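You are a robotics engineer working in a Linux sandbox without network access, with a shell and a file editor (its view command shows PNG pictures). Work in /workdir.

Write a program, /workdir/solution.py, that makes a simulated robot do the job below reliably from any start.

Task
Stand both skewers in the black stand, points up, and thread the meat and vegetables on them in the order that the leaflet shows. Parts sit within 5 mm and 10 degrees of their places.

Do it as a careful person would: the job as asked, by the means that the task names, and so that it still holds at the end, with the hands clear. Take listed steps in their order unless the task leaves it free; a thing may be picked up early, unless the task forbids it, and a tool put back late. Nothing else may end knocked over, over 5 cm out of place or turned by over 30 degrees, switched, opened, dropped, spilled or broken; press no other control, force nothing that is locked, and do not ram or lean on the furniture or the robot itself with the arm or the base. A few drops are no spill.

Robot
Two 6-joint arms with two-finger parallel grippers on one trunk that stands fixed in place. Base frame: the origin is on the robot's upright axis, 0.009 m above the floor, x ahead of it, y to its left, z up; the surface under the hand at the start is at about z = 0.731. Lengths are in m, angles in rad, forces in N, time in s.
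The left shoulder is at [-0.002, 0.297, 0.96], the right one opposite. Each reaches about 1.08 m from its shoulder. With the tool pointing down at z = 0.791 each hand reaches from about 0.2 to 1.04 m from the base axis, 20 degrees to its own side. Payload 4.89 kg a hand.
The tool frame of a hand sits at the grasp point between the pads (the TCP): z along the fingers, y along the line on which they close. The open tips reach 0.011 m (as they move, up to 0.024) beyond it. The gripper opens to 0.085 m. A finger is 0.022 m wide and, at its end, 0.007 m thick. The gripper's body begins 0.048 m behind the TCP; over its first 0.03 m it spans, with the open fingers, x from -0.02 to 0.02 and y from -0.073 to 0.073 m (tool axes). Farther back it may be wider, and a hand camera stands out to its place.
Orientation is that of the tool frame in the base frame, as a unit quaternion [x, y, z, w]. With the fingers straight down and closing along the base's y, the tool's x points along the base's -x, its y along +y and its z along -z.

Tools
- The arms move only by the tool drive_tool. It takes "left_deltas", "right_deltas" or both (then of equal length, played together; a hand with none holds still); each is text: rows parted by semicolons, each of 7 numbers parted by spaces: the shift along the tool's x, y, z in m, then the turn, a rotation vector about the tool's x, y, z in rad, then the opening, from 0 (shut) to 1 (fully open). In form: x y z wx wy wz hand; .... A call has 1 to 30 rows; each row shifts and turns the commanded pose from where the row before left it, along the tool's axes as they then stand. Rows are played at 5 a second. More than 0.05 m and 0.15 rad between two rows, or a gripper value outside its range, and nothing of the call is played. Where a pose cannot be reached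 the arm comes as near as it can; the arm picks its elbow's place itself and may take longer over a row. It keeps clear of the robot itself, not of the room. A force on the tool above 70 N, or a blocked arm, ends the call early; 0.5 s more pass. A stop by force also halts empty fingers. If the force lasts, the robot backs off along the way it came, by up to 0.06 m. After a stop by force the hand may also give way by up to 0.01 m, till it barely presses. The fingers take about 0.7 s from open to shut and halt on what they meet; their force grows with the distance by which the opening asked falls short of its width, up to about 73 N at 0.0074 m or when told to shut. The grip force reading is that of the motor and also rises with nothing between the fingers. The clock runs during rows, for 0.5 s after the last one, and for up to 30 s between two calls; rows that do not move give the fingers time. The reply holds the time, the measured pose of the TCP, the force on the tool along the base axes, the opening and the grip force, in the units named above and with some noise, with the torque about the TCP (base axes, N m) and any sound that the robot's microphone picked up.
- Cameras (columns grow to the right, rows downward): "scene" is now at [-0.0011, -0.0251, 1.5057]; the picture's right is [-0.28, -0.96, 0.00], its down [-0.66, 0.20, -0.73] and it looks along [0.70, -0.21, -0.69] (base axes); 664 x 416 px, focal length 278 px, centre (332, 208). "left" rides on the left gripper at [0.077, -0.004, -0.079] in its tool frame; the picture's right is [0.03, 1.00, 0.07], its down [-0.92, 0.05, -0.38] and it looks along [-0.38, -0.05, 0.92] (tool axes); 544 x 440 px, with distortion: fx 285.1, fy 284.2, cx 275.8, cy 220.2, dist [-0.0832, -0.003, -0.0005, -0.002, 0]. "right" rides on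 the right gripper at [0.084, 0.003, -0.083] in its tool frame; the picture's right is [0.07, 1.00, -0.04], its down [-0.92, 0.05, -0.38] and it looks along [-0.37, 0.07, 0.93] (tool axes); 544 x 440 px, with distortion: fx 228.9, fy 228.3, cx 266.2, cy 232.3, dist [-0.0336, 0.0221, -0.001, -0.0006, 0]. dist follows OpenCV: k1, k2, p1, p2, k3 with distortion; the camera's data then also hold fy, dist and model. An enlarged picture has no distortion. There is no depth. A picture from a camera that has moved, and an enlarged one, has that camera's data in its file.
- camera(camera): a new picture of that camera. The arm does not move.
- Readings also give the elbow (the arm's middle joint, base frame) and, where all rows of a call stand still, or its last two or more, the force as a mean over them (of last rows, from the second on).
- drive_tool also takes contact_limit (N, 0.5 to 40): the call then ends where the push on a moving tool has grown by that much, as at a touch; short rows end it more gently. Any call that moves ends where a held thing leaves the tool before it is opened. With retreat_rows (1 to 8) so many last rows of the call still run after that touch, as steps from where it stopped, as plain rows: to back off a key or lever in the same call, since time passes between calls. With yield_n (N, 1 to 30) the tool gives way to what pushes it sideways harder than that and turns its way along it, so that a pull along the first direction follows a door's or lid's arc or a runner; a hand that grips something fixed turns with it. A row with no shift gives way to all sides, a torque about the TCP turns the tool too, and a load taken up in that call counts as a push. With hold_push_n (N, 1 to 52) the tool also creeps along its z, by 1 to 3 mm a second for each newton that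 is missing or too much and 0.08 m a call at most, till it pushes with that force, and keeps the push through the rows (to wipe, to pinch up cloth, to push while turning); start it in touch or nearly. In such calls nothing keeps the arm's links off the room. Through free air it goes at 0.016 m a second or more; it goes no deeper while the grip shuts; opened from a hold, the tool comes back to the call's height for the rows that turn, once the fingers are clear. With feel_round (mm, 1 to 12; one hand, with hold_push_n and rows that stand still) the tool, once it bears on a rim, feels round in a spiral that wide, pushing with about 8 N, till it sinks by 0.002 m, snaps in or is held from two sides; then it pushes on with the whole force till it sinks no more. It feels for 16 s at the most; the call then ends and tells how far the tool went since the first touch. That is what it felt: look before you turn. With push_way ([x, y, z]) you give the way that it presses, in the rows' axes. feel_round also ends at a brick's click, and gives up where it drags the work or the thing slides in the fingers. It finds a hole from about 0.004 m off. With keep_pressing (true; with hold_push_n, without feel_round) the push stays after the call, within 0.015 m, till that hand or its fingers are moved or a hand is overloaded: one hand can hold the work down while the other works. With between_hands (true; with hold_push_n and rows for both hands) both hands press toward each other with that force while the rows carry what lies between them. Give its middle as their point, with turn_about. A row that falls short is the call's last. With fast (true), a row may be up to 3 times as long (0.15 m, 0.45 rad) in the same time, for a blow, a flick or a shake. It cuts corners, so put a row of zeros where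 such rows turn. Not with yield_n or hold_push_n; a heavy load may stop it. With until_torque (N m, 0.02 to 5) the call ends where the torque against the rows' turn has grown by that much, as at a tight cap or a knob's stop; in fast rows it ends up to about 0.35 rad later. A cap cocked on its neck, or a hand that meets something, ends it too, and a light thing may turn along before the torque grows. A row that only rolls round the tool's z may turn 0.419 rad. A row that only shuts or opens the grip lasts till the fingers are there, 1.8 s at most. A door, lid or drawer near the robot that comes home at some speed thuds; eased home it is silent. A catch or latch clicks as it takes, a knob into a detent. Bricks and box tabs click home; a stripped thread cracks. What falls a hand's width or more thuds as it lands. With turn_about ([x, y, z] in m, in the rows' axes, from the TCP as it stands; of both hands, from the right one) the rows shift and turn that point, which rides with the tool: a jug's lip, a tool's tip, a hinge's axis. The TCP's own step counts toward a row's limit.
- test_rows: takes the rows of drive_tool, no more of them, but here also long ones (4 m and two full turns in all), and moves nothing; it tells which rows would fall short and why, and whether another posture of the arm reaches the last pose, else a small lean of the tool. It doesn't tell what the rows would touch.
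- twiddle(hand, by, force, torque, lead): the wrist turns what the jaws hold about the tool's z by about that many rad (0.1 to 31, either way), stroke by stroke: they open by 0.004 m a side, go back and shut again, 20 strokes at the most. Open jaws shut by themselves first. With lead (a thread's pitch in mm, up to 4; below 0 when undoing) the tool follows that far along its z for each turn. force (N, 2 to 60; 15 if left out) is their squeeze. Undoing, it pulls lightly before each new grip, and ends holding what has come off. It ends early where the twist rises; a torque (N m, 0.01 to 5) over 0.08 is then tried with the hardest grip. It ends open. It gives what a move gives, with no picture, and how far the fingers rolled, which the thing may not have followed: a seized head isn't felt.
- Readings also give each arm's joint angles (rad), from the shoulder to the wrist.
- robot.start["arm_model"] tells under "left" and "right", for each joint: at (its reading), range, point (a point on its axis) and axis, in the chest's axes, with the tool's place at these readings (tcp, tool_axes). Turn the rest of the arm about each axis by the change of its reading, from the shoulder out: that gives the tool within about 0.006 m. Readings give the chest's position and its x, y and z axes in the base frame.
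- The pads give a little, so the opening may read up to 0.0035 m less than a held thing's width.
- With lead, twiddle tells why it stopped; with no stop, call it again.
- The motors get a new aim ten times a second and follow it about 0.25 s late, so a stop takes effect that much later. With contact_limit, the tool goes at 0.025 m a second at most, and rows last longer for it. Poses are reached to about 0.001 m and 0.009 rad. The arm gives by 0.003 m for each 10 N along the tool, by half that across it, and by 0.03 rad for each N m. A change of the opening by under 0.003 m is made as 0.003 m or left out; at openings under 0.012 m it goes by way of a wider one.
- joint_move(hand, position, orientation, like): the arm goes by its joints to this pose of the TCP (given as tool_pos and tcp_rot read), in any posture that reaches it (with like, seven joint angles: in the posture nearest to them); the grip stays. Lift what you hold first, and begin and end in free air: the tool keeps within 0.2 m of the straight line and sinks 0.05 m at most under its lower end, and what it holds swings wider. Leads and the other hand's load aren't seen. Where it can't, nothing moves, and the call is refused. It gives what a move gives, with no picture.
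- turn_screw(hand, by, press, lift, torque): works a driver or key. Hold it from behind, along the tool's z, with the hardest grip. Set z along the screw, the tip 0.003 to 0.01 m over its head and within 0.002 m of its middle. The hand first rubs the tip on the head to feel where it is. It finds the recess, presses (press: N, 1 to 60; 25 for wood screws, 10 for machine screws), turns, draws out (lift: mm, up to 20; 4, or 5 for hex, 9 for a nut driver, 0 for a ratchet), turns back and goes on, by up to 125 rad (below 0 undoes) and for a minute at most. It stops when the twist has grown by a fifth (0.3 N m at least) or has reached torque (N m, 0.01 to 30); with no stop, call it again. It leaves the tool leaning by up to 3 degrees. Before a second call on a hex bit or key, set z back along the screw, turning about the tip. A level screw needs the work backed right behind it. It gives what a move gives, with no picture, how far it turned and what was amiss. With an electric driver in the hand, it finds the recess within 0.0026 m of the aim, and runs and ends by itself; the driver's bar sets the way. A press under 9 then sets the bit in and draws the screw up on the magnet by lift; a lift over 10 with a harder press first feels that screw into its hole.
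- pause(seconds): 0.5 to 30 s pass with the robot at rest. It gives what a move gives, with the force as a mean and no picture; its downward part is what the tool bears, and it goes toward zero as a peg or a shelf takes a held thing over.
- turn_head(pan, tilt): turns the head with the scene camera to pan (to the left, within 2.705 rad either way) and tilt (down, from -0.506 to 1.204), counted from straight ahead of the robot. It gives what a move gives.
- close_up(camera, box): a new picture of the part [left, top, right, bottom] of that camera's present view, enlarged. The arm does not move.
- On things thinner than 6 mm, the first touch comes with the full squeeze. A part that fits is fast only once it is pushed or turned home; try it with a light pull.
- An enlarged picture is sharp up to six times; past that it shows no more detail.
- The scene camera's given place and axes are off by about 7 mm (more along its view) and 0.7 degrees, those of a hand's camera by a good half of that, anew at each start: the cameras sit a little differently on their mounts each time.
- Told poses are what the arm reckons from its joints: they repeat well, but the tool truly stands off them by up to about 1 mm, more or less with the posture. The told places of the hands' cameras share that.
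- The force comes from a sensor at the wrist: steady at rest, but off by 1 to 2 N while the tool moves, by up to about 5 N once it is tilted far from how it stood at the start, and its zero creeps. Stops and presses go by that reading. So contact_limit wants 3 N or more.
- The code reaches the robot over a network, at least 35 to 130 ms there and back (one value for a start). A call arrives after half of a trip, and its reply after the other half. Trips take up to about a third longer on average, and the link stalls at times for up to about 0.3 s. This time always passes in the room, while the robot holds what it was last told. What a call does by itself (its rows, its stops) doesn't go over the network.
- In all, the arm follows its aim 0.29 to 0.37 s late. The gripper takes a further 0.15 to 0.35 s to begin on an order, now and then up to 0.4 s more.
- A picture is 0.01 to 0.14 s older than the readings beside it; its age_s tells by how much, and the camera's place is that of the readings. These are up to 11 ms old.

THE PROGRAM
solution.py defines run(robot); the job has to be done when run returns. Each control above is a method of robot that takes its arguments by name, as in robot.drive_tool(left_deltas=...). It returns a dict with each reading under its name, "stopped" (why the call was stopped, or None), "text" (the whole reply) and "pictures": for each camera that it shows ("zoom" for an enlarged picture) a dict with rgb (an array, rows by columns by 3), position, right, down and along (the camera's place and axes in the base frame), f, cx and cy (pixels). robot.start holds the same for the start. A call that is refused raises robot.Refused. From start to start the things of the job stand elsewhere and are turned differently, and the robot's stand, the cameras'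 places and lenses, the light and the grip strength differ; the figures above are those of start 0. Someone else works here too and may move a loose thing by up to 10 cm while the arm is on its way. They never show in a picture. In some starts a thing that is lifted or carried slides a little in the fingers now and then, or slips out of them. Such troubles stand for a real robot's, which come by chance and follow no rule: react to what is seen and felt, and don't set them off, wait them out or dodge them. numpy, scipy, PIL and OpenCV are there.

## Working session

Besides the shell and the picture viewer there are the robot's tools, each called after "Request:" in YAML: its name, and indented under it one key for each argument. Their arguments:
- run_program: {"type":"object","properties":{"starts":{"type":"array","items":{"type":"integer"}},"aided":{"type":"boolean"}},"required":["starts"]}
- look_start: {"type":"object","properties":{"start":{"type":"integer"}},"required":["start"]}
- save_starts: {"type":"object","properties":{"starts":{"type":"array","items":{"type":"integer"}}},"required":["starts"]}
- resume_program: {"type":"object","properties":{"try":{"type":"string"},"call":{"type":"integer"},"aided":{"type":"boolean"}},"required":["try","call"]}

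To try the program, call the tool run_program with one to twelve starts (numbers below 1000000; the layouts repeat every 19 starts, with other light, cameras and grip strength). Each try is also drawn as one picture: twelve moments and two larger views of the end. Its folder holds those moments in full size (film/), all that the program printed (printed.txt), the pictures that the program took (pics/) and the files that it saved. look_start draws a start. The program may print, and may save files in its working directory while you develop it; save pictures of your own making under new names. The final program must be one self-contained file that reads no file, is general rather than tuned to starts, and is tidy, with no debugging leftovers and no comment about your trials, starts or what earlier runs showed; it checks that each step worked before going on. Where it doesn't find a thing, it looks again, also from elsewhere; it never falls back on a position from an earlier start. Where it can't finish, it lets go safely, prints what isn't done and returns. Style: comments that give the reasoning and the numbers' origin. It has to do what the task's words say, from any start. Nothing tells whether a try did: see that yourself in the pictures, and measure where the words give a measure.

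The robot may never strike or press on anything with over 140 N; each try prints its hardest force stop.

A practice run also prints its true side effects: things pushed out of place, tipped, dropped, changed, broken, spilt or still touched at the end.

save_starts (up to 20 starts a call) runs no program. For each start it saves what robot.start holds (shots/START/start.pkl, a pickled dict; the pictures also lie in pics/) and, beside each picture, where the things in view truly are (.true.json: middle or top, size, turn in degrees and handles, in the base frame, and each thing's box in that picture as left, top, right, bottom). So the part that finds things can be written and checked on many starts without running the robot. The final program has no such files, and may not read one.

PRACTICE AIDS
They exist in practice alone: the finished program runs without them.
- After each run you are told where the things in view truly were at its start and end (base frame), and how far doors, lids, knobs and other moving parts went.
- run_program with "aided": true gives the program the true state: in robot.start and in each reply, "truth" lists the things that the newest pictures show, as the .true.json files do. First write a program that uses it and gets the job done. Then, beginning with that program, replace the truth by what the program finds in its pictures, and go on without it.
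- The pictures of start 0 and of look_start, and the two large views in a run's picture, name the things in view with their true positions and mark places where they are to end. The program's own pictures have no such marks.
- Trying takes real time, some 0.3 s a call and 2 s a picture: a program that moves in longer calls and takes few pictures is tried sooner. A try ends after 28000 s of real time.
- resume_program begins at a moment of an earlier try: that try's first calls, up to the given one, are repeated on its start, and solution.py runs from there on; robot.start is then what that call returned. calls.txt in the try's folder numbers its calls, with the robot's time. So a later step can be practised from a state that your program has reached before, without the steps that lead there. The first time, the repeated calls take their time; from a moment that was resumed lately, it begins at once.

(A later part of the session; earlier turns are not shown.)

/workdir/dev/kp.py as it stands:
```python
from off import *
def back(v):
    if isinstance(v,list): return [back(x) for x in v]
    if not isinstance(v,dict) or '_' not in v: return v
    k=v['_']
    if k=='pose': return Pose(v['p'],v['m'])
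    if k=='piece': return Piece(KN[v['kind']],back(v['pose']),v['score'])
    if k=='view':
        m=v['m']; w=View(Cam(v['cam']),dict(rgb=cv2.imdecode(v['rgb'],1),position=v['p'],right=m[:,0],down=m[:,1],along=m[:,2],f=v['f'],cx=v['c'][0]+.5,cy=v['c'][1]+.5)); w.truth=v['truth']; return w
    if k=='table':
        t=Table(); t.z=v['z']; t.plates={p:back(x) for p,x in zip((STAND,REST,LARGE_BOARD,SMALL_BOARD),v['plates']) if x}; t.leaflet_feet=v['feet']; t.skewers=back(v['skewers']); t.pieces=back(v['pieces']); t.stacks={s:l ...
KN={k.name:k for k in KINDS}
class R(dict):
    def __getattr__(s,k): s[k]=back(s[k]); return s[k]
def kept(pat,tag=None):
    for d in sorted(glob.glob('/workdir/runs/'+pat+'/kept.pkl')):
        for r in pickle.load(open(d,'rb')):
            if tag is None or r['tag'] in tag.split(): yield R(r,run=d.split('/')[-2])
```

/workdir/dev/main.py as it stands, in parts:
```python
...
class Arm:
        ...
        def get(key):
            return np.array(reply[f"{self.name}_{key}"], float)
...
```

View /workdir/tmp/a.png

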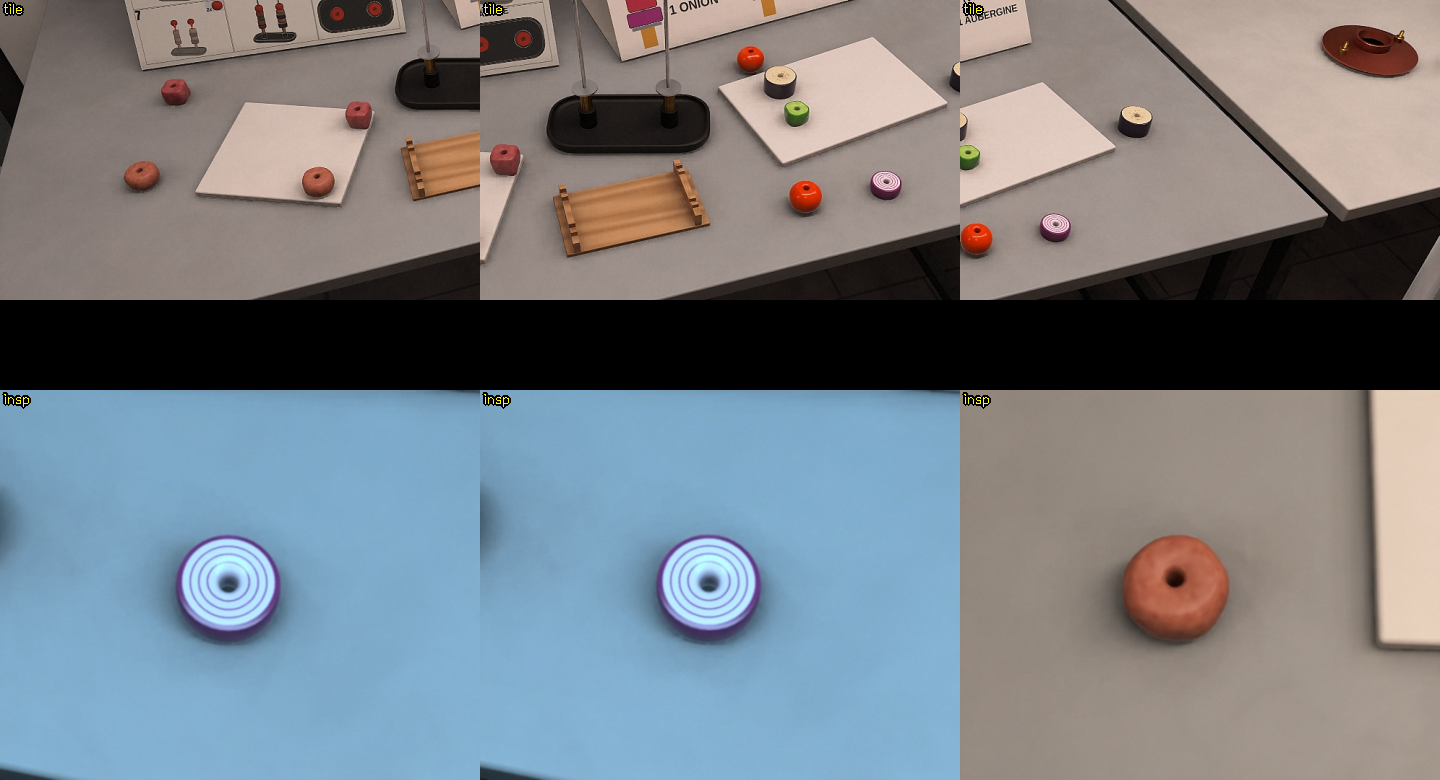

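```bash
cd /workdir/dev && cat > wb1.py <<'EOF'
from kp import *
import os
from multiprocessing import Pool
def load(d):
    O=[]
    for r in pickle.load(open(d,'rb')):
        V=[v for x in r.values() for v in (x if isinstance(x,list) else [x]) if isinstance(v,dict) and v.get('_')=='view']
        if r['tag']=='survey': V=V[:1]+V[-1:] if len(V)<7 else V[::3]
        for v in V: O.append((d.split('/')[-2],r['tag'],round(r['t']),v['cam'],cv2.GaussianBlur(cv2.imdecode(v['rgb'],1),(0,0),.7)[::8,::8].copy()))
    return O
if __name__=='__main__':
    if not os.path.exists('wb.pkl'):
        with Pool(2) as p: C=sum(p.map(load,sorted(glob.glob('../runs/03[569]*/kept.pkl')+glob.glob('../runs/04[05678]*/kept.pkl'))),[])
        pickle.dump(C,open('wb.pkl','wb'))
    C=pickle.load(open('wb.pkl','rb')); print(len(C))
    X=[]
    for run,tag,t,cam,im in C:
        if tag=='inspect':
            m=np.median(im.reshape(-1,3),0); X.append((np.ptp(m)/m.mean(),run[-3:],t,cam,m))
    X.sort(key=lambda x:-x[0]); print(np.percentile([x[0] for x in X],[50,90,95,99,100]).round(2)); seen=set()
    for x in X:
        if x[1] not in seen and len(seen)<14: seen.add(x[1]); print('%.2f'%x[0],*x[1:],end=' | ')
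    print(); print([(x[2],x[3][0],x[4].astype(int).tolist()) for x in sorted(X,key=lambda x:x[2]) if x[1]=='621' and x[3]=='right'])
EOF
time python wb1.py
```

```text
11317
[0.11 0.26 0.3  0.45 0.51]
0.51 508 691 right [122. 105.  71.] | 0.51 313 1188 left [80. 67. 47.] | 0.49 527 715 right [142. 130.  84.] | 0.46 621 239 right [112. 151. 180.] | 0.46 495 1406 left [138. 116.  86.] | 0.44 312 1239 right [214. 164. 138.] | 0.44 401 701 right [141. 124.  89.] | 0.43 308 718 right [187.  148.5 122. ] | 0.42 305 957 left [117. 107.  75.] | 0.41 311 1321 left [175.  127.5 118. ] | 0.40 609 1163 left [124.  98.  83.] | 0.37 525 1371 right [207. 171. 143.] | 0.36 603 742 right [154. 127. 107.] | 0.36 410 1353 right [111.   88.5  78. ] | 
[(239, 'r', [112, 151, 180]), (239, 'r', [126, 170, 202]), (262, 'r', [112, 152, 180]), (262, 'r', [127, 172, 204]), (1039, 'r', [162, 209, 238]), (1039, 'r', [171, 222, 248]), (1371, 'r', [112, 152, 180]), (1371, 'r', [114, 154, 182]), (1680, 'r', [127, 170, 201]), (1680, 'r', [121, 162, 191])]
real	0m28.790s
user	0m49.904s
sys	0m2.663s
```

```bash
cd /workdir/dev && cat parts/30_calib.py; grep -n "class Cam" -A6 off.py; python - <<'EOF'
import pickle,numpy as np,collections
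C=pickle.load(open('wb.pkl','rb')); D=collections.defaultdict(list)
for run,tag,t,cam,im in C:
    if tag in('inspect','survey','stand'):
        s=im.reshape(-1,3).astype(float); l=s.mean(1); b=(l>.55*np.percentile(l,75))&(s.max(1)<250)
        if b.sum()>50: D[run,cam].append(np.median(s[b]/l[b,None],0))
W={k:np.median(v,0) for k,v in D.items()}; pickle.dump(W,open('casts.pkl','wb'))
X=sorted(((np.ptp(w),k,w,np.percentile([np.ptp(x/w) for x in D[k]],75)) for k,w in W.items()),key=lambda x:-x[0])
print(len(X),np.percentile([x[0] for x in X],[50,75,90,95]).round(2),np.percentile([x[3] for x in X],[50,90,100]).round(2))
for x in X[:10]: print('%.2f'%x[0],x[1],x[2].round(2),'%.2f'%x[3])
EOF
```

```text
# ---------------------------------------------------------------- setting the cameras right

def matched_features(views):
    """For each pair of views, the pixels at which both show the same detail."""
    sift = cv2.SIFT_create(1200, contrastThreshold=0.03, enable_precise_upscale=True)
    found = []
    for view in views:
        grey = cv2.normalize(cv2.cvtColor(view.rgb, cv2.COLOR_RGB2GRAY), None, 0, 255, cv2.NORM_MINMAX)
        keys, descriptors = sift.detectAndCompute(grey, None)
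        if len(keys) > 20:
            found.append((view, np.array([key.pt for key in keys]), descriptors))
    pairs = []
    for (a, in_a, of_a), (b, in_b, of_b) in itertools.combinations(found, 2):
        links = np.array([(best.queryIdx, best.trainIdx) for best, other in cv2.BFMatcher().knnMatch(of_a, of_b, 2)
                          if best.distance < 0.8 * other.distance], int).reshape(-1, 2)
        if len(links) < 10 or np.linalg.norm(a.pose.p - b.pose.p) < 0.1:
            continue
        in_a, in_b = in_a[links[:, 0]], in_b[links[:, 1]]
        points, gaps = crossing(a, in_a, b, in_b)
        # Even as told, the cameras' rays meet within 30 mm, and they meet beyond the fingers.
        sound = (gaps < 0.03) & (a.pose.inverse()(points)[:, 2] > 0.2) & (b.pose.inverse()(points)[:, 2] > 0.2)
        if sound.sum() >= 10:
            pairs.append((a, in_a[sound], b, in_b[sound]))
    return pairs


def crossing(a, in_a, b, in_b):
    """Where the rays of two views pass each other, and by how much they miss."""
    ray_a, ray_b, base = a.rays(in_a), b.rays(in_b), b.pose.p - a.pose.p
    normal = np.cross(ray_a, ray_b)
    along = (np.cross(base, ray_b) * normal).sum(-1) / ((normal ** 2).sum(-1) + 1e-12)
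    return a.pose.p + along[..., None] * ray_a, np.abs(unit(normal) @ base)


def correct_cameras(views, pairs):
    """Shift and turn each camera on its mount so that the matched rays meet.

    The unknowns are six for each camera, and three for each view, since the tool stands
    off its told place. They are small, so the misses are linear in them.
    """
    cameras = list(dict.fromkeys(view.camera for view in views))
    doubt = np.concatenate([([7 * MM] * 3 + [0.7 * DEG] * 3) * len(cameras), [0.4 * MM] * 3 * len(views)])
    slopes, misses = [], []
    for a, in_a, b, in_b in pairs:
        ray_a, ray_b, base = a.rays(in_a), b.rays(in_b), b.pose.p - a.pose.p
        normal, lever_a, lever_b = np.cross(ray_a, ray_b), np.cross(ray_b, base), np.cross(base, ray_a)
        pixel = np.hypot(np.linalg.norm(lever_a, axis=1) / a.f, np.linalg.norm(lever_b, axis=1) / b.f)
        slope = np.zeros((len(normal), len(doubt)))
        for view, by_shift, by_turn in ((a, -normal, np.cross(ray_a, lever_a)), (b, normal, np.cross(ray_b, lever_b))):
            own, shared = 6 * len(cameras) + 3 * views.index(view), 6 * cameras.index(view.camera)
            slope[:, shared:shared + 6] += np.hstack([by_shift @ view.pose.m, by_turn @ view.pose.m])
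            slope[:, own:own + 3] = by_shift
        slopes.append(slope / pixel[:, None] * doubt)
        misses.append(normal @ base / pixel)
    slopes, misses = np.vstack(slopes), np.concatenate(misses)
    errors = np.zeros(len(doubt))
    for tolerance in np.geomspace(10, 0.4, 25):  # pixels; wrong matches fade out as it shrinks
        weighted = slopes.T / (1 + ((misses + slopes @ errors) / tolerance) ** 2) ** 2
        errors = np.linalg.solve(weighted @ slopes + np.eye(len(doubt)), -weighted @ misses)
    for camera, error in zip(cameras, (errors * doubt)[:6 * len(cameras)].reshape(-1, 6)):
        camera.error = camera.error @ Pose(error[:3], rot(error[3:]))
6:class Cam:
7-    def __init__(s,name): s.name=name; s.error=Pose(np.zeros(3)); s.arm=None if name=='scene' else name
8-def views(d):
9-    o=load(d); cams={n:Cam(n) for n in ('left','right','scene')}; V={}
10-    for k,p in o.items():
11-        if k=='truth' or p.get('dist') is not None: continue
12-        n=p.get('cam') or (k.split('_')[0] if '_' in k else 'scene')
264 [0.1  0.16 0.21 0.24] [0.01 0.02 0.05]
0.45 ('048_start621', 'right') [0.76 1.03 1.21] 0.00
0.33 ('035_start308', 'left') [1.17 1.   0.83] 0.00
0.31 ('035_start308', 'right') [1.16 1.   0.84] 0.01
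0.31 ('046_start525', 'right') [1.16 0.98 0.86] 0.01
0.30 ('045_start505', 'right') [1.16 0.98 0.86] 0.01
0.28 ('039_start401', 'right') [1.11 1.06 0.83] 0.02
0.28 ('035_start308', 'scene') [1.14 1.01 0.86] 0.00
0.27 ('040_start408', 'right') [1.13 1.01 0.86] 0.01
0.27 ('045_start495', 'scene') [1.13 1.01 0.86] 0.01
0.26 ('048_start614', 'right') [1.15 0.97 0.89] 0.01
```

```bash
cd /workdir; ls dev/parts; wc -l dev/parts/*
```

```text
10_geometry.py
15_things.py
20_robot.py
30_calib.py
40_fit.py
50_find.py
60_table.py
70_plan.py
75_look.py
78_held.py
80_cook.py
  102 dev/parts/10_geometry.py
   73 dev/parts/15_things.py
  264 dev/parts/20_robot.py
   61 dev/parts/30_calib.py
  103 dev/parts/40_fit.py
  230 dev/parts/50_find.py
  204 dev/parts/60_table.py
  172 dev/parts/70_plan.py
  135 dev/parts/75_look.py
   66 dev/parts/78_held.py
  284 dev/parts/80_cook.py
 1694 total
```

```bash
cd /workdir/dev; cat parts/10_geometry.py parts/15_things.py parts/20_robot.py
```

```text
"""Stand two skewers in the stand and thread the meat and vegetables on them, as the leaflet shows.

The cameras are first set right against each other, since a bore leaves the shaft only about a
millimetre of play. Then each step begins with a look over the whole table, which finds the things
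anew and shows whether the step before has worked. A hand's camera measures the next thing from close
by, the hand takes it, and it is measured once more in the fingers before it is put in its place.

Lengths are in m and angles in rad unless marked MM or DEG; places are in the base frame.
The sizes and colours of the things are measured from close pictures of them.
"""
import collections
import contextlib
import functools
import itertools
from dataclasses import dataclass, field

import cv2
import numpy as np
from scipy.spatial.transform import Rotation

MM = 0.001
DEG = np.pi / 180
AHEAD, LEFT, UP = np.eye(3)


# ---------------------------------------------------------------- geometry

def unit(v):
    return v / (np.linalg.norm(v, axis=-1, keepdims=True) + 1e-12)


def rot(vector):
    return Rotation.from_rotvec(vector).as_matrix()


def bearing(v):
    return np.arctan2(v[1], v[0])


def level(angle):
    """The level unit vector with this bearing."""
    return np.array([np.cos(angle), np.sin(angle), 0.0])


def angle_between(a, b):
    return np.arccos(np.clip(unit(a) @ unit(b), -1, 1))


def off_square(angle):
    """How far an angle is from the nearest multiple of a right angle."""
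    return abs((angle + np.pi / 4) % (np.pi / 2) - np.pi / 4)


def turn_onto(a, b):
    """The shortest turn that takes direction a to direction b."""
    return rot(unit(np.cross(a, b)) * angle_between(a, b))


def at_height(point, z):
    return np.array([point[0], point[1], z])


def apart(a, b):
    """Distance as seen from above."""
    return np.linalg.norm(np.asarray(a)[..., :2] - np.asarray(b)[..., :2], axis=-1)


@dataclass(eq=False)
class Pose:
    """A place p with axes m (as columns)."""
    p: np.ndarray
    m: np.ndarray = field(default_factory=lambda: np.eye(3))

    def __call__(self, points):
        return np.asarray(points) @ self.m.T + self.p

    def __matmul__(self, other):
        return Pose(self(other.p), self.m @ other.m)

    def __add__(self, shift):
        return Pose(self.p + shift, self.m)

    @property
    def axis(self):
        return self.m[:, 2]

    def inverse(self):
        return Pose(-self.p @ self.m, self.m.T)


def hand_axes(heading, tilt, roll=np.pi):
    """Fingers tilted from straight down toward a heading; roll pi puts the camera on top."""
    return rot(UP * heading) @ rot(-LEFT * tilt) @ np.diag([-1.0, 1, -1]) @ rot(UP * roll)


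def pose_with(axes, tool_point, place):
    """The tool pose with these axes that has its tool_point at this place."""
    return Pose(place - axes @ tool_point, axes)


class Setback(Exception):
    """A step did not work; looking again and repeating it may."""
# ---------------------------------------------------------------- the things of the job

def lump(width, height, rounding, squareness=2.0):
    """Points on a solid about z (sizes in mm) with rounded rims; squareness 2 makes it round."""
    turn, rim = np.linspace(0, 2 * np.pi, 40, endpoint=False), np.linspace(0, np.pi / 2, 7)
    ring = np.column_stack([np.cos(turn), np.sin(turn), 0 * turn])
    ring /= np.linalg.norm(ring, squareness, axis=1, keepdims=True)
    return MM * np.vstack([ring * (width / 2 - rounding * (1 - np.cos(a)))
                           + side * UP * (height / 2 - rounding * (1 - np.sin(a))) for a in rim for side in (-1, 1)])


# Weights for red, green and blue. Those of a hue sum to zero, so grey in any light gives zero.
REDNESS = np.array([1, -0.5, -0.5])
GREENNESS = np.array([-0.5, 1, -0.5])
YELLOWNESS = np.array([0.8, 0.2, -1])
DARKNESS = -np.ones(3) / 3


@dataclass(eq=False)
class Kind:
    """A kind of food. Each piece is alike above and below, with a 7 mm bore along its z."""
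    name: str
    shape: np.ndarray
    girth: float          # the opening at which the pads first feel it, across its flats
    tint: np.ndarray      # scaled so that the skin stands out from the table by about 1
    hue: tuple            # range of the skin's hue in degrees, red being 0
    saturation: tuple     # range of its chroma over the sum of red, green and blue
    square: bool = False

    @property
    def height(self):
        return np.ptp(self.shape[:, 2])

    @property
    def radius(self):
        return apart(self.shape, UP).max()


ONION = Kind("onion", lump(37.8, 16, 2), 38.3 * MM, REDNESS / 0.17, (-46, -3), (0.03, 0.22))
LAMB = Kind("lamb", lump(32.4, 28, 5, 4.1), 32.5 * MM, REDNESS / 0.3, (-14, 15), (0.17, 0.33), square=True)
PEPPER = Kind("pepper", lump(31.3, 20, 2.7, 2.6), 31.5 * MM, GREENNESS / 0.2, (68, 120), (0.1, 0.35), square=True)
TOMATO = Kind("tomato", lump(39.8, 32, 14.5), 36.2 * MM, REDNESS / 0.6, (-16, 24), (0.37, 1))
AUBERGINE = Kind("aubergine", lump(45.3, 26, 1.7), 45.5 * MM, DARKNESS / 0.7 + YELLOWNESS / 0.3, (-180, 180), (0, 0.13))
KOFTE = Kind("kofte", lump(41.5, 24, 9), 39.8 * MM, REDNESS / 0.3, (1, 26), (0.12, 0.27))
KINDS = (ONION, LAMB, PEPPER, TOMATO, AUBERGINE, KOFTE)

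# The leaflet's order from the guard up: the lamb shish on the left, the aubergine kebab on the right.
RECIPES = ((ONION, LAMB, PEPPER, LAMB, TOMATO), (AUBERGINE, KOFTE, AUBERGINE, KOFTE, TOMATO))


class Plate:
    """A flat thing with rounded corners (sizes in mm), its long side along y, its origin on the table."""

    def __init__(self, length, width, corner, low, high, tint):
        self.corner, self.top, self.tint = corner * MM, high * MM, tint
        self.core = MM * np.array([width / 2 - corner, length / 2 - corner])
        arc = np.array([self.corner * level(angle) + [*self.core, 0] for angle in np.linspace(0, np.pi / 2, 10)])
        self.shape = np.vstack([arc * [x, y, 0] + UP * z * MM for x in (-1, 1) for y in (-1, 1) for z in (low, high)])


STAND = Plate(220, 110, 41, 3, 14, DARKNESS / 0.6)
REST = Plate(175, 100, 1, 0, 6, YELLOWNESS / 0.4)
LARGE_BOARD = Plate(268.5, 178.5, 1, 9, 10, -DARKNESS / 0.4)
SMALL_BOARD = Plate(198.5, 178.5, 1, 9, 10, -DARKNESS / 0.4)

# A skewer's z runs toward its point, from the shoulder on which it seats. Parts: from, to, radius.
TANG, HANDLE, GUARD, SHAFT = MM * np.array([[-26, 0, 4], [0, 32, 7.5], [32, 35, 16.5], [35, 198, 2.25]])
SKEWER_ON_REST = 27 * MM
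BETWEEN_NOTCHES = MM * np.array([[9, 56, 27], [-9, 56, 27]])  # in the rest's frame; the notches are at x = 30 and -30
SIDES = (0, 1)  # left and right
SOCKETS = MM * np.array([[0, 55, 36], [0, -55, 36]])  # their mouths in the stand's frame

WITHIN_REACH = ((0.5, 1.12), (-1.0, 0.6))  # x and y of the table that a tilted hand can work on
# ---------------------------------------------------------------- cameras and arms

def camera_pose(picture):
    axes = np.column_stack([picture["right"], picture["down"], picture["along"]])
    return Pose(np.array(picture["position"], float), axes)


class View:
    """An enlarged picture. These have no distortion, so a pinhole model is exact."""

    def __init__(self, camera, picture):
        self.camera = camera
        self.rgb = np.ascontiguousarray(picture["rgb"], np.uint8)
        self.told = camera_pose(picture)
        self.f = picture["f"]
        # The camera's data count from the picture's corner, arrays from a pixel's middle.
        self.centre = np.array([picture["cx"], picture["cy"]]) - 0.5

    @property
    def pose(self):
        return self.told @ self.camera.error

    def pixels(self, points):
        local = self.pose.inverse()(points)
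        return local[..., :2] / np.maximum(local[..., 2:], 0.01) * self.f + self.centre

    def rays(self, pixels):
        xy = (np.asarray(pixels, float) - self.centre) / self.f
        return unit(np.concatenate([xy, np.ones_like(xy[..., :1])], -1)) @ self.pose.m.T

    def on_level(self, pixels, z):
        eye, rays = self.pose.p, self.rays(pixels)
        return eye + rays * (z - eye[2]) / rays[..., 2:]

    def scale(self, point):
        """Pixels per metre at this point."""
        return self.f / max(self.pose.inverse()(point)[2], 0.01)

    def shows(self, pixels, margin=0):
        size = np.array(self.rgb.shape[1::-1])
        return ((pixels >= margin) & (pixels < size - 1 - margin)).all(-1)

    def colours(self):
        """The picture divided by its commonest near-grey, so that the table is about (1, 1, 1)."""
        rgb = cv2.GaussianBlur(self.rgb.astype(np.float32), (0, 0), 0.7)
        some = rgb[::4, ::4].reshape(-1, 3)
        light = some.mean(1)
        grey = (np.ptp(some, axis=1) < 0.36 * light) & (light > 0.55 * np.percentile(light, 75)) & (some.max(1) < 250)
        if grey.sum() < 200:
            return rgb / max(np.median(light), 1)
        return rgb / (np.median(some[grey] / light[grey, None], 0) * np.median(light[grey]))

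    def sight(self, tint):
        """This view, and an image that tells how much of a tint each pixel has."""
        return self, self.colours @ np.float32(tint)


class Camera:
    def __init__(self, robot, name, arm=None):
        self.robot, self.name, self.arm = robot, name, arm
        picture = robot.start["pictures"][name]
        self.size = np.array(picture["rgb"].shape[1::-1], float)
        self.f, self.centre = picture["f"], np.array([picture["cx"], picture["cy"]])
        self.mount = self.carrier().inverse() @ camera_pose(picture)
        self.error = Pose(np.zeros(3))

    def carrier(self):
        return self.arm.pose if self.arm else Pose(np.zeros(3))

    def look(self, point, radius):
        """A picture enlarged so far that it just holds a ball of this radius."""
        local = (self.carrier() @ self.mount @ self.error).inverse()(point)
        depth = max(local[2], 0.01)
        half_rows = self.f * radius * np.linalg.norm(local) / depth ** 2
        half = self.size * np.clip(half_rows / self.size[1], 1 / 12, 1 / 2)  # sharp up to 6 times
        middle = np.clip(local[:2] / depth * self.f + self.centre, half, self.size - half)
        box = [float(v) for v in (*(middle - half), *(middle + half))]
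        view = View(self, self.robot.close_up(camera=self.name, box=box)["pictures"]["zoom"])
        if not self.arm:
            self.mount = view.told  # the head may have turned
        return view


class Arm:
    # Link lengths, from the joint axes in robot.start["arm_model"].
    SIDESTEP, UPPER, FORE, CRANK, HAND = 0.134, 0.425, 0.392, 0.100, 0.242
    FULLY_OPEN = 0.085
    TOUCH = 0.4  # N; the least grip force that stands out from the reading's noise

    def __init__(self, robot, name):
        self.robot, self.name = robot, name
        self.side = 1 if name == "left" else -1
        self.model = robot.start["arm_model"][name]
        self.base = np.add(robot.start["chest position"], self.model["point"][0])
        self.ranges = np.array(self.model["range"])
        self.read(robot.start)
        self.aim, self.opening = self.pose, self.width
        self.strength = None  # the grip force of the shut jaws, once it is measured
        self.camera = Camera(robot, name, self)

    def read(self, reply):
        def get(key):
            return np.array(reply[f"{self.name}_{key}"], float)
        self.pose = Pose(get("tool_pos"), Rotation.from_quat(get("tcp_rot")).as_matrix())
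        self.force, self.angles = get("contact_force"), get("joint angles")
        self.width, self.squeeze = float(get("gripper_width")), float(get("grip_force"))

    def inward(self, pose):
        """The level way back along the arm's plane. Going that way leaves the wrist's roll as it is."""
        wrist = pose.p - self.HAND * pose.axis
        sidestep = np.arcsin(min(self.SIDESTEP / apart(wrist, self.base), 1))
        return -level(bearing(wrist - self.base) + self.side * sidestep)

    def posture(self, pose):
        """Joint angles (elbow up, wrist unflipped) and the wrist's links; None if out of reach."""
        z, out = pose.axis, -self.inward(pose)
        wrist = pose.p - self.HAND * z
        if apart(wrist, self.base) < 0.2:
            return None
        across = np.cross(UP, out)
        crank = unit(np.cross(z, across))
        bend = wrist - self.CRANK * crank
        far, high = (bend - self.base) @ out, (bend - self.base)[2]
        cosine = (far ** 2 + high ** 2 - self.UPPER ** 2 - self.FORE ** 2) / (2 * self.UPPER * self.FORE)
        if abs(cosine) > 0.97:  # a nearly straight elbow follows rows badly
            return None
        elbow = np.arccos(cosine)
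        shoulder = np.arctan2(far, high) - np.arctan2(self.FORE * np.sin(elbow), self.UPPER + self.FORE * cosine)
        roll = np.arctan2(np.cross(crank, pose.m[:, 0]) @ z, -crank @ pose.m[:, 0])
        angles = np.array([-self.side * bearing(out), shoulder, 0.0, elbow,
                           shoulder + elbow + np.arctan2(crank[2], crank @ out),
                           np.arccos(-self.side * z @ across), self.side * roll])
        margin = np.minimum(angles - self.ranges[:, 0], self.ranges[:, 1] - angles)
        if np.delete(margin, 2).min() < 0.03:  # the third reading is a fixed joint
            return None
        forearm_end = self.base + far * out + high * UP
        forearm = np.sin(shoulder + elbow) * out + np.cos(shoulder + elbow) * UP
        return angles, [wrist, bend, forearm_end, forearm_end - 0.2 * forearm]

    def reaches(self, *poses):
        """Whether all these poses can be had in turn without the wrist unwinding."""
        postures = [self.posture(pose) for pose in poses]
        return all(postures) and np.ptp([angles[6] for angles, _ in postures]) < 2

    def above(self, pose, z):
        """The pose raised to this height, and drawn in as far as the arm's reach asks up there."""
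        top = Pose(at_height(pose.p, z), pose.m)
        return next(filter(self.posture, (top + far * self.inward(top) for far in np.arange(0, 0.21, 0.04))), top)

    def angles_at(self, pose):
        posture = self.posture(pose)
        if not posture:
            raise Setback(f"a place is out of the {self.name} arm's reach")
        return posture[0]

    def on_the_way(self, pose, share):
        """The pose at this share of the straight line to another, turned as the joints would turn it."""
        changes = self.angles + share * (self.angles_at(pose) - self.angles) - self.model["at"]
        turn = functools.reduce(np.matmul, rot(changes[:, None] * self.model["axis"]))
        return Pose(self.aim.p + share * (pose.p - self.aim.p), turn @ np.transpose(self.model["tool_axes"]))

    def swing(self, pose, splits=3):
        """Go by the joints; both ends have to be in free air."""
        try:
            reply = self.robot.joint_move(hand=self.name, position=pose.p.tolist(), like=self.angles_at(pose).tolist(),
                                          orientation=Rotation.from_matrix(pose.m).as_quat().tolist())
        except self.robot.Refused as refusal:
            log('refused', splits, refusal)  #dbg
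            if not splits:
                raise Setback(f"a move was refused: {refusal}") from None
            # A wide turn of the wrist would let the tool sink too far, half of it does not.
            self.swing(self.on_the_way(pose, 0.5), splits - 1)
            self.swing(pose, splits - 1)
            return
        self.read(reply)
        self.aim = self.pose if reply["stopped"] else pose
        if reply["stopped"]:
            raise Setback(reply["stopped"])

    def carry(self, pose):
        """As swing, but at 0.12 m a second where rows can do it, so that a load that slips is not flung away."""
        turning = np.abs(self.angles_at(pose) - self.angles).sum()
        count = int(max(np.linalg.norm(pose.p - self.aim.p) / 0.025, turning / 0.12)) + 1
        path = [self.on_the_way(pose, i / count) for i in range(1, count)] + [pose]
        if not all(map(self.reaches, [self.aim] + path, path)):
            log('! carried by swing')  #dbg
            return self.swing(pose)
        stopped = self.follow(path)
        if stopped:
            raise Setback(stopped)

    def follow(self, path, **guards):
        """Go through these poses, one in each row; tells why it stopped early."""
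        steps = [before.inverse() @ after for before, after in zip([self.aim] + path, path)]
        grip = np.clip(self.opening / self.FULLY_OPEN, 0, 1)
        rows = [" ".join(f"{v:.6f}" for v in (*step.p, *Rotation.from_matrix(step.m).as_rotvec(), grip))
                for step in steps]
        for first in range(0, len(rows), 30):
            reply = self.robot.drive_tool(**{f"{self.name}_deltas": ";".join(rows[first:first + 30])}, **guards)
            self.read(reply)
            if reply["stopped"] or "out of reach" in reply["text"]:
                self.aim = self.pose  # after a stop, rows count from where the tool stands
                return reply["stopped"] or f"a place is out of the {self.name} arm's reach"
        self.aim = path[-1]
        return None

    def drive(self, pose, step=0.04, rest=0, **guards):
        """Go straight in rows of at most this step, then stand for some; tells why it stopped early."""
        shift = pose.p - self.aim.p
        turn = Rotation.from_matrix(self.aim.m.T @ pose.m).as_rotvec()
        count = int(np.ceil(max(np.linalg.norm(shift) / step, np.linalg.norm(turn) / 0.12, 1)))
        path = [Pose(self.aim.p + shift * i / count, self.aim.m @ rot(turn * i / count)) for i in range(1, count)]
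        return self.follow(path + [pose] * (1 + rest), **guards)

    def move(self, pose, **how):
        """Drive where nothing should be in the way."""
        stopped = self.drive(pose, **how)
        if stopped:
            raise Setback(stopped)

    def jaws(self, opening, rest=4):
        self.opening = opening
        return self.drive(self.aim, rest=rest)  # the gripper may begin 0.75 s late

    def feel(self):
        """The grip force and the opening at rest. In touch one reading is off by 0.3 N, so they are means."""
        readings = []
        while len(readings) < 2 or len(readings) < 5 and np.mean(readings, 0)[0] > 0.15:
            self.read(self.robot.pause(seconds=0.5))
            readings.append((self.squeeze, self.width))
        log('  feel', [r[0] for r in readings])  #dbg
        return np.mean(readings, 0)

    def lower(self, pose, step=2 * MM, force=3.5):
        """Go on till the hand is there or touches (the sensor drifts by 3 N); tells how far short it ended."""
        self.drive(pose, step=step, contact_limit=force)
        return np.linalg.norm(self.aim.p - pose.p)

    def pinch(self, width, firmer=0):
        """Close on soft food by feel, till it pushes back enough or, if too soft for that, gives by half a millimetre.

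        A millimetre under its width the jaws press with 20 N and crush it. Short of that their force
        grows to about a twentieth of their strength, so half of this is safe; it is some five times
        a piece's weight. As the jaws take no step under 3 mm, each try begins from farther out. They
        stop up to 0.7 mm short, and differently each time, so after a touch the same opening is asked again.
        """
        opening, skin = width + 1.3 * MM, 0.0
        wanted = (1 + 0.15 * firmer) * (self.TOUCH + self.strength / 36)
        while opening > width - 4 * MM:
            self.jaws(opening, rest=0)
            squeeze, gap = self.feel()
            log('  pinch', (opening - width) / MM, (gap - width) / MM, squeeze)  #dbg
            touches = squeeze > self.TOUCH
            skin = max(skin, gap) if touches or skin else 0.0
            if touches and (squeeze > wanted or skin - gap > (0.55 + 0.3 * firmer) * MM):
                log('pinched', (opening - width) / MM, (gap - width) / MM, squeeze, (skin - gap) / MM)  #dbg
                return
            if touches:
                opening, wanted = opening - 0.03 * firmer * MM, wanted * (0.985 if firmer else 0.92)
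            else:
                opening -= 0.12 * MM
            self.jaws(width + 8 * MM, rest=0)
        raise Setback("the fingers closed on nothing")
```

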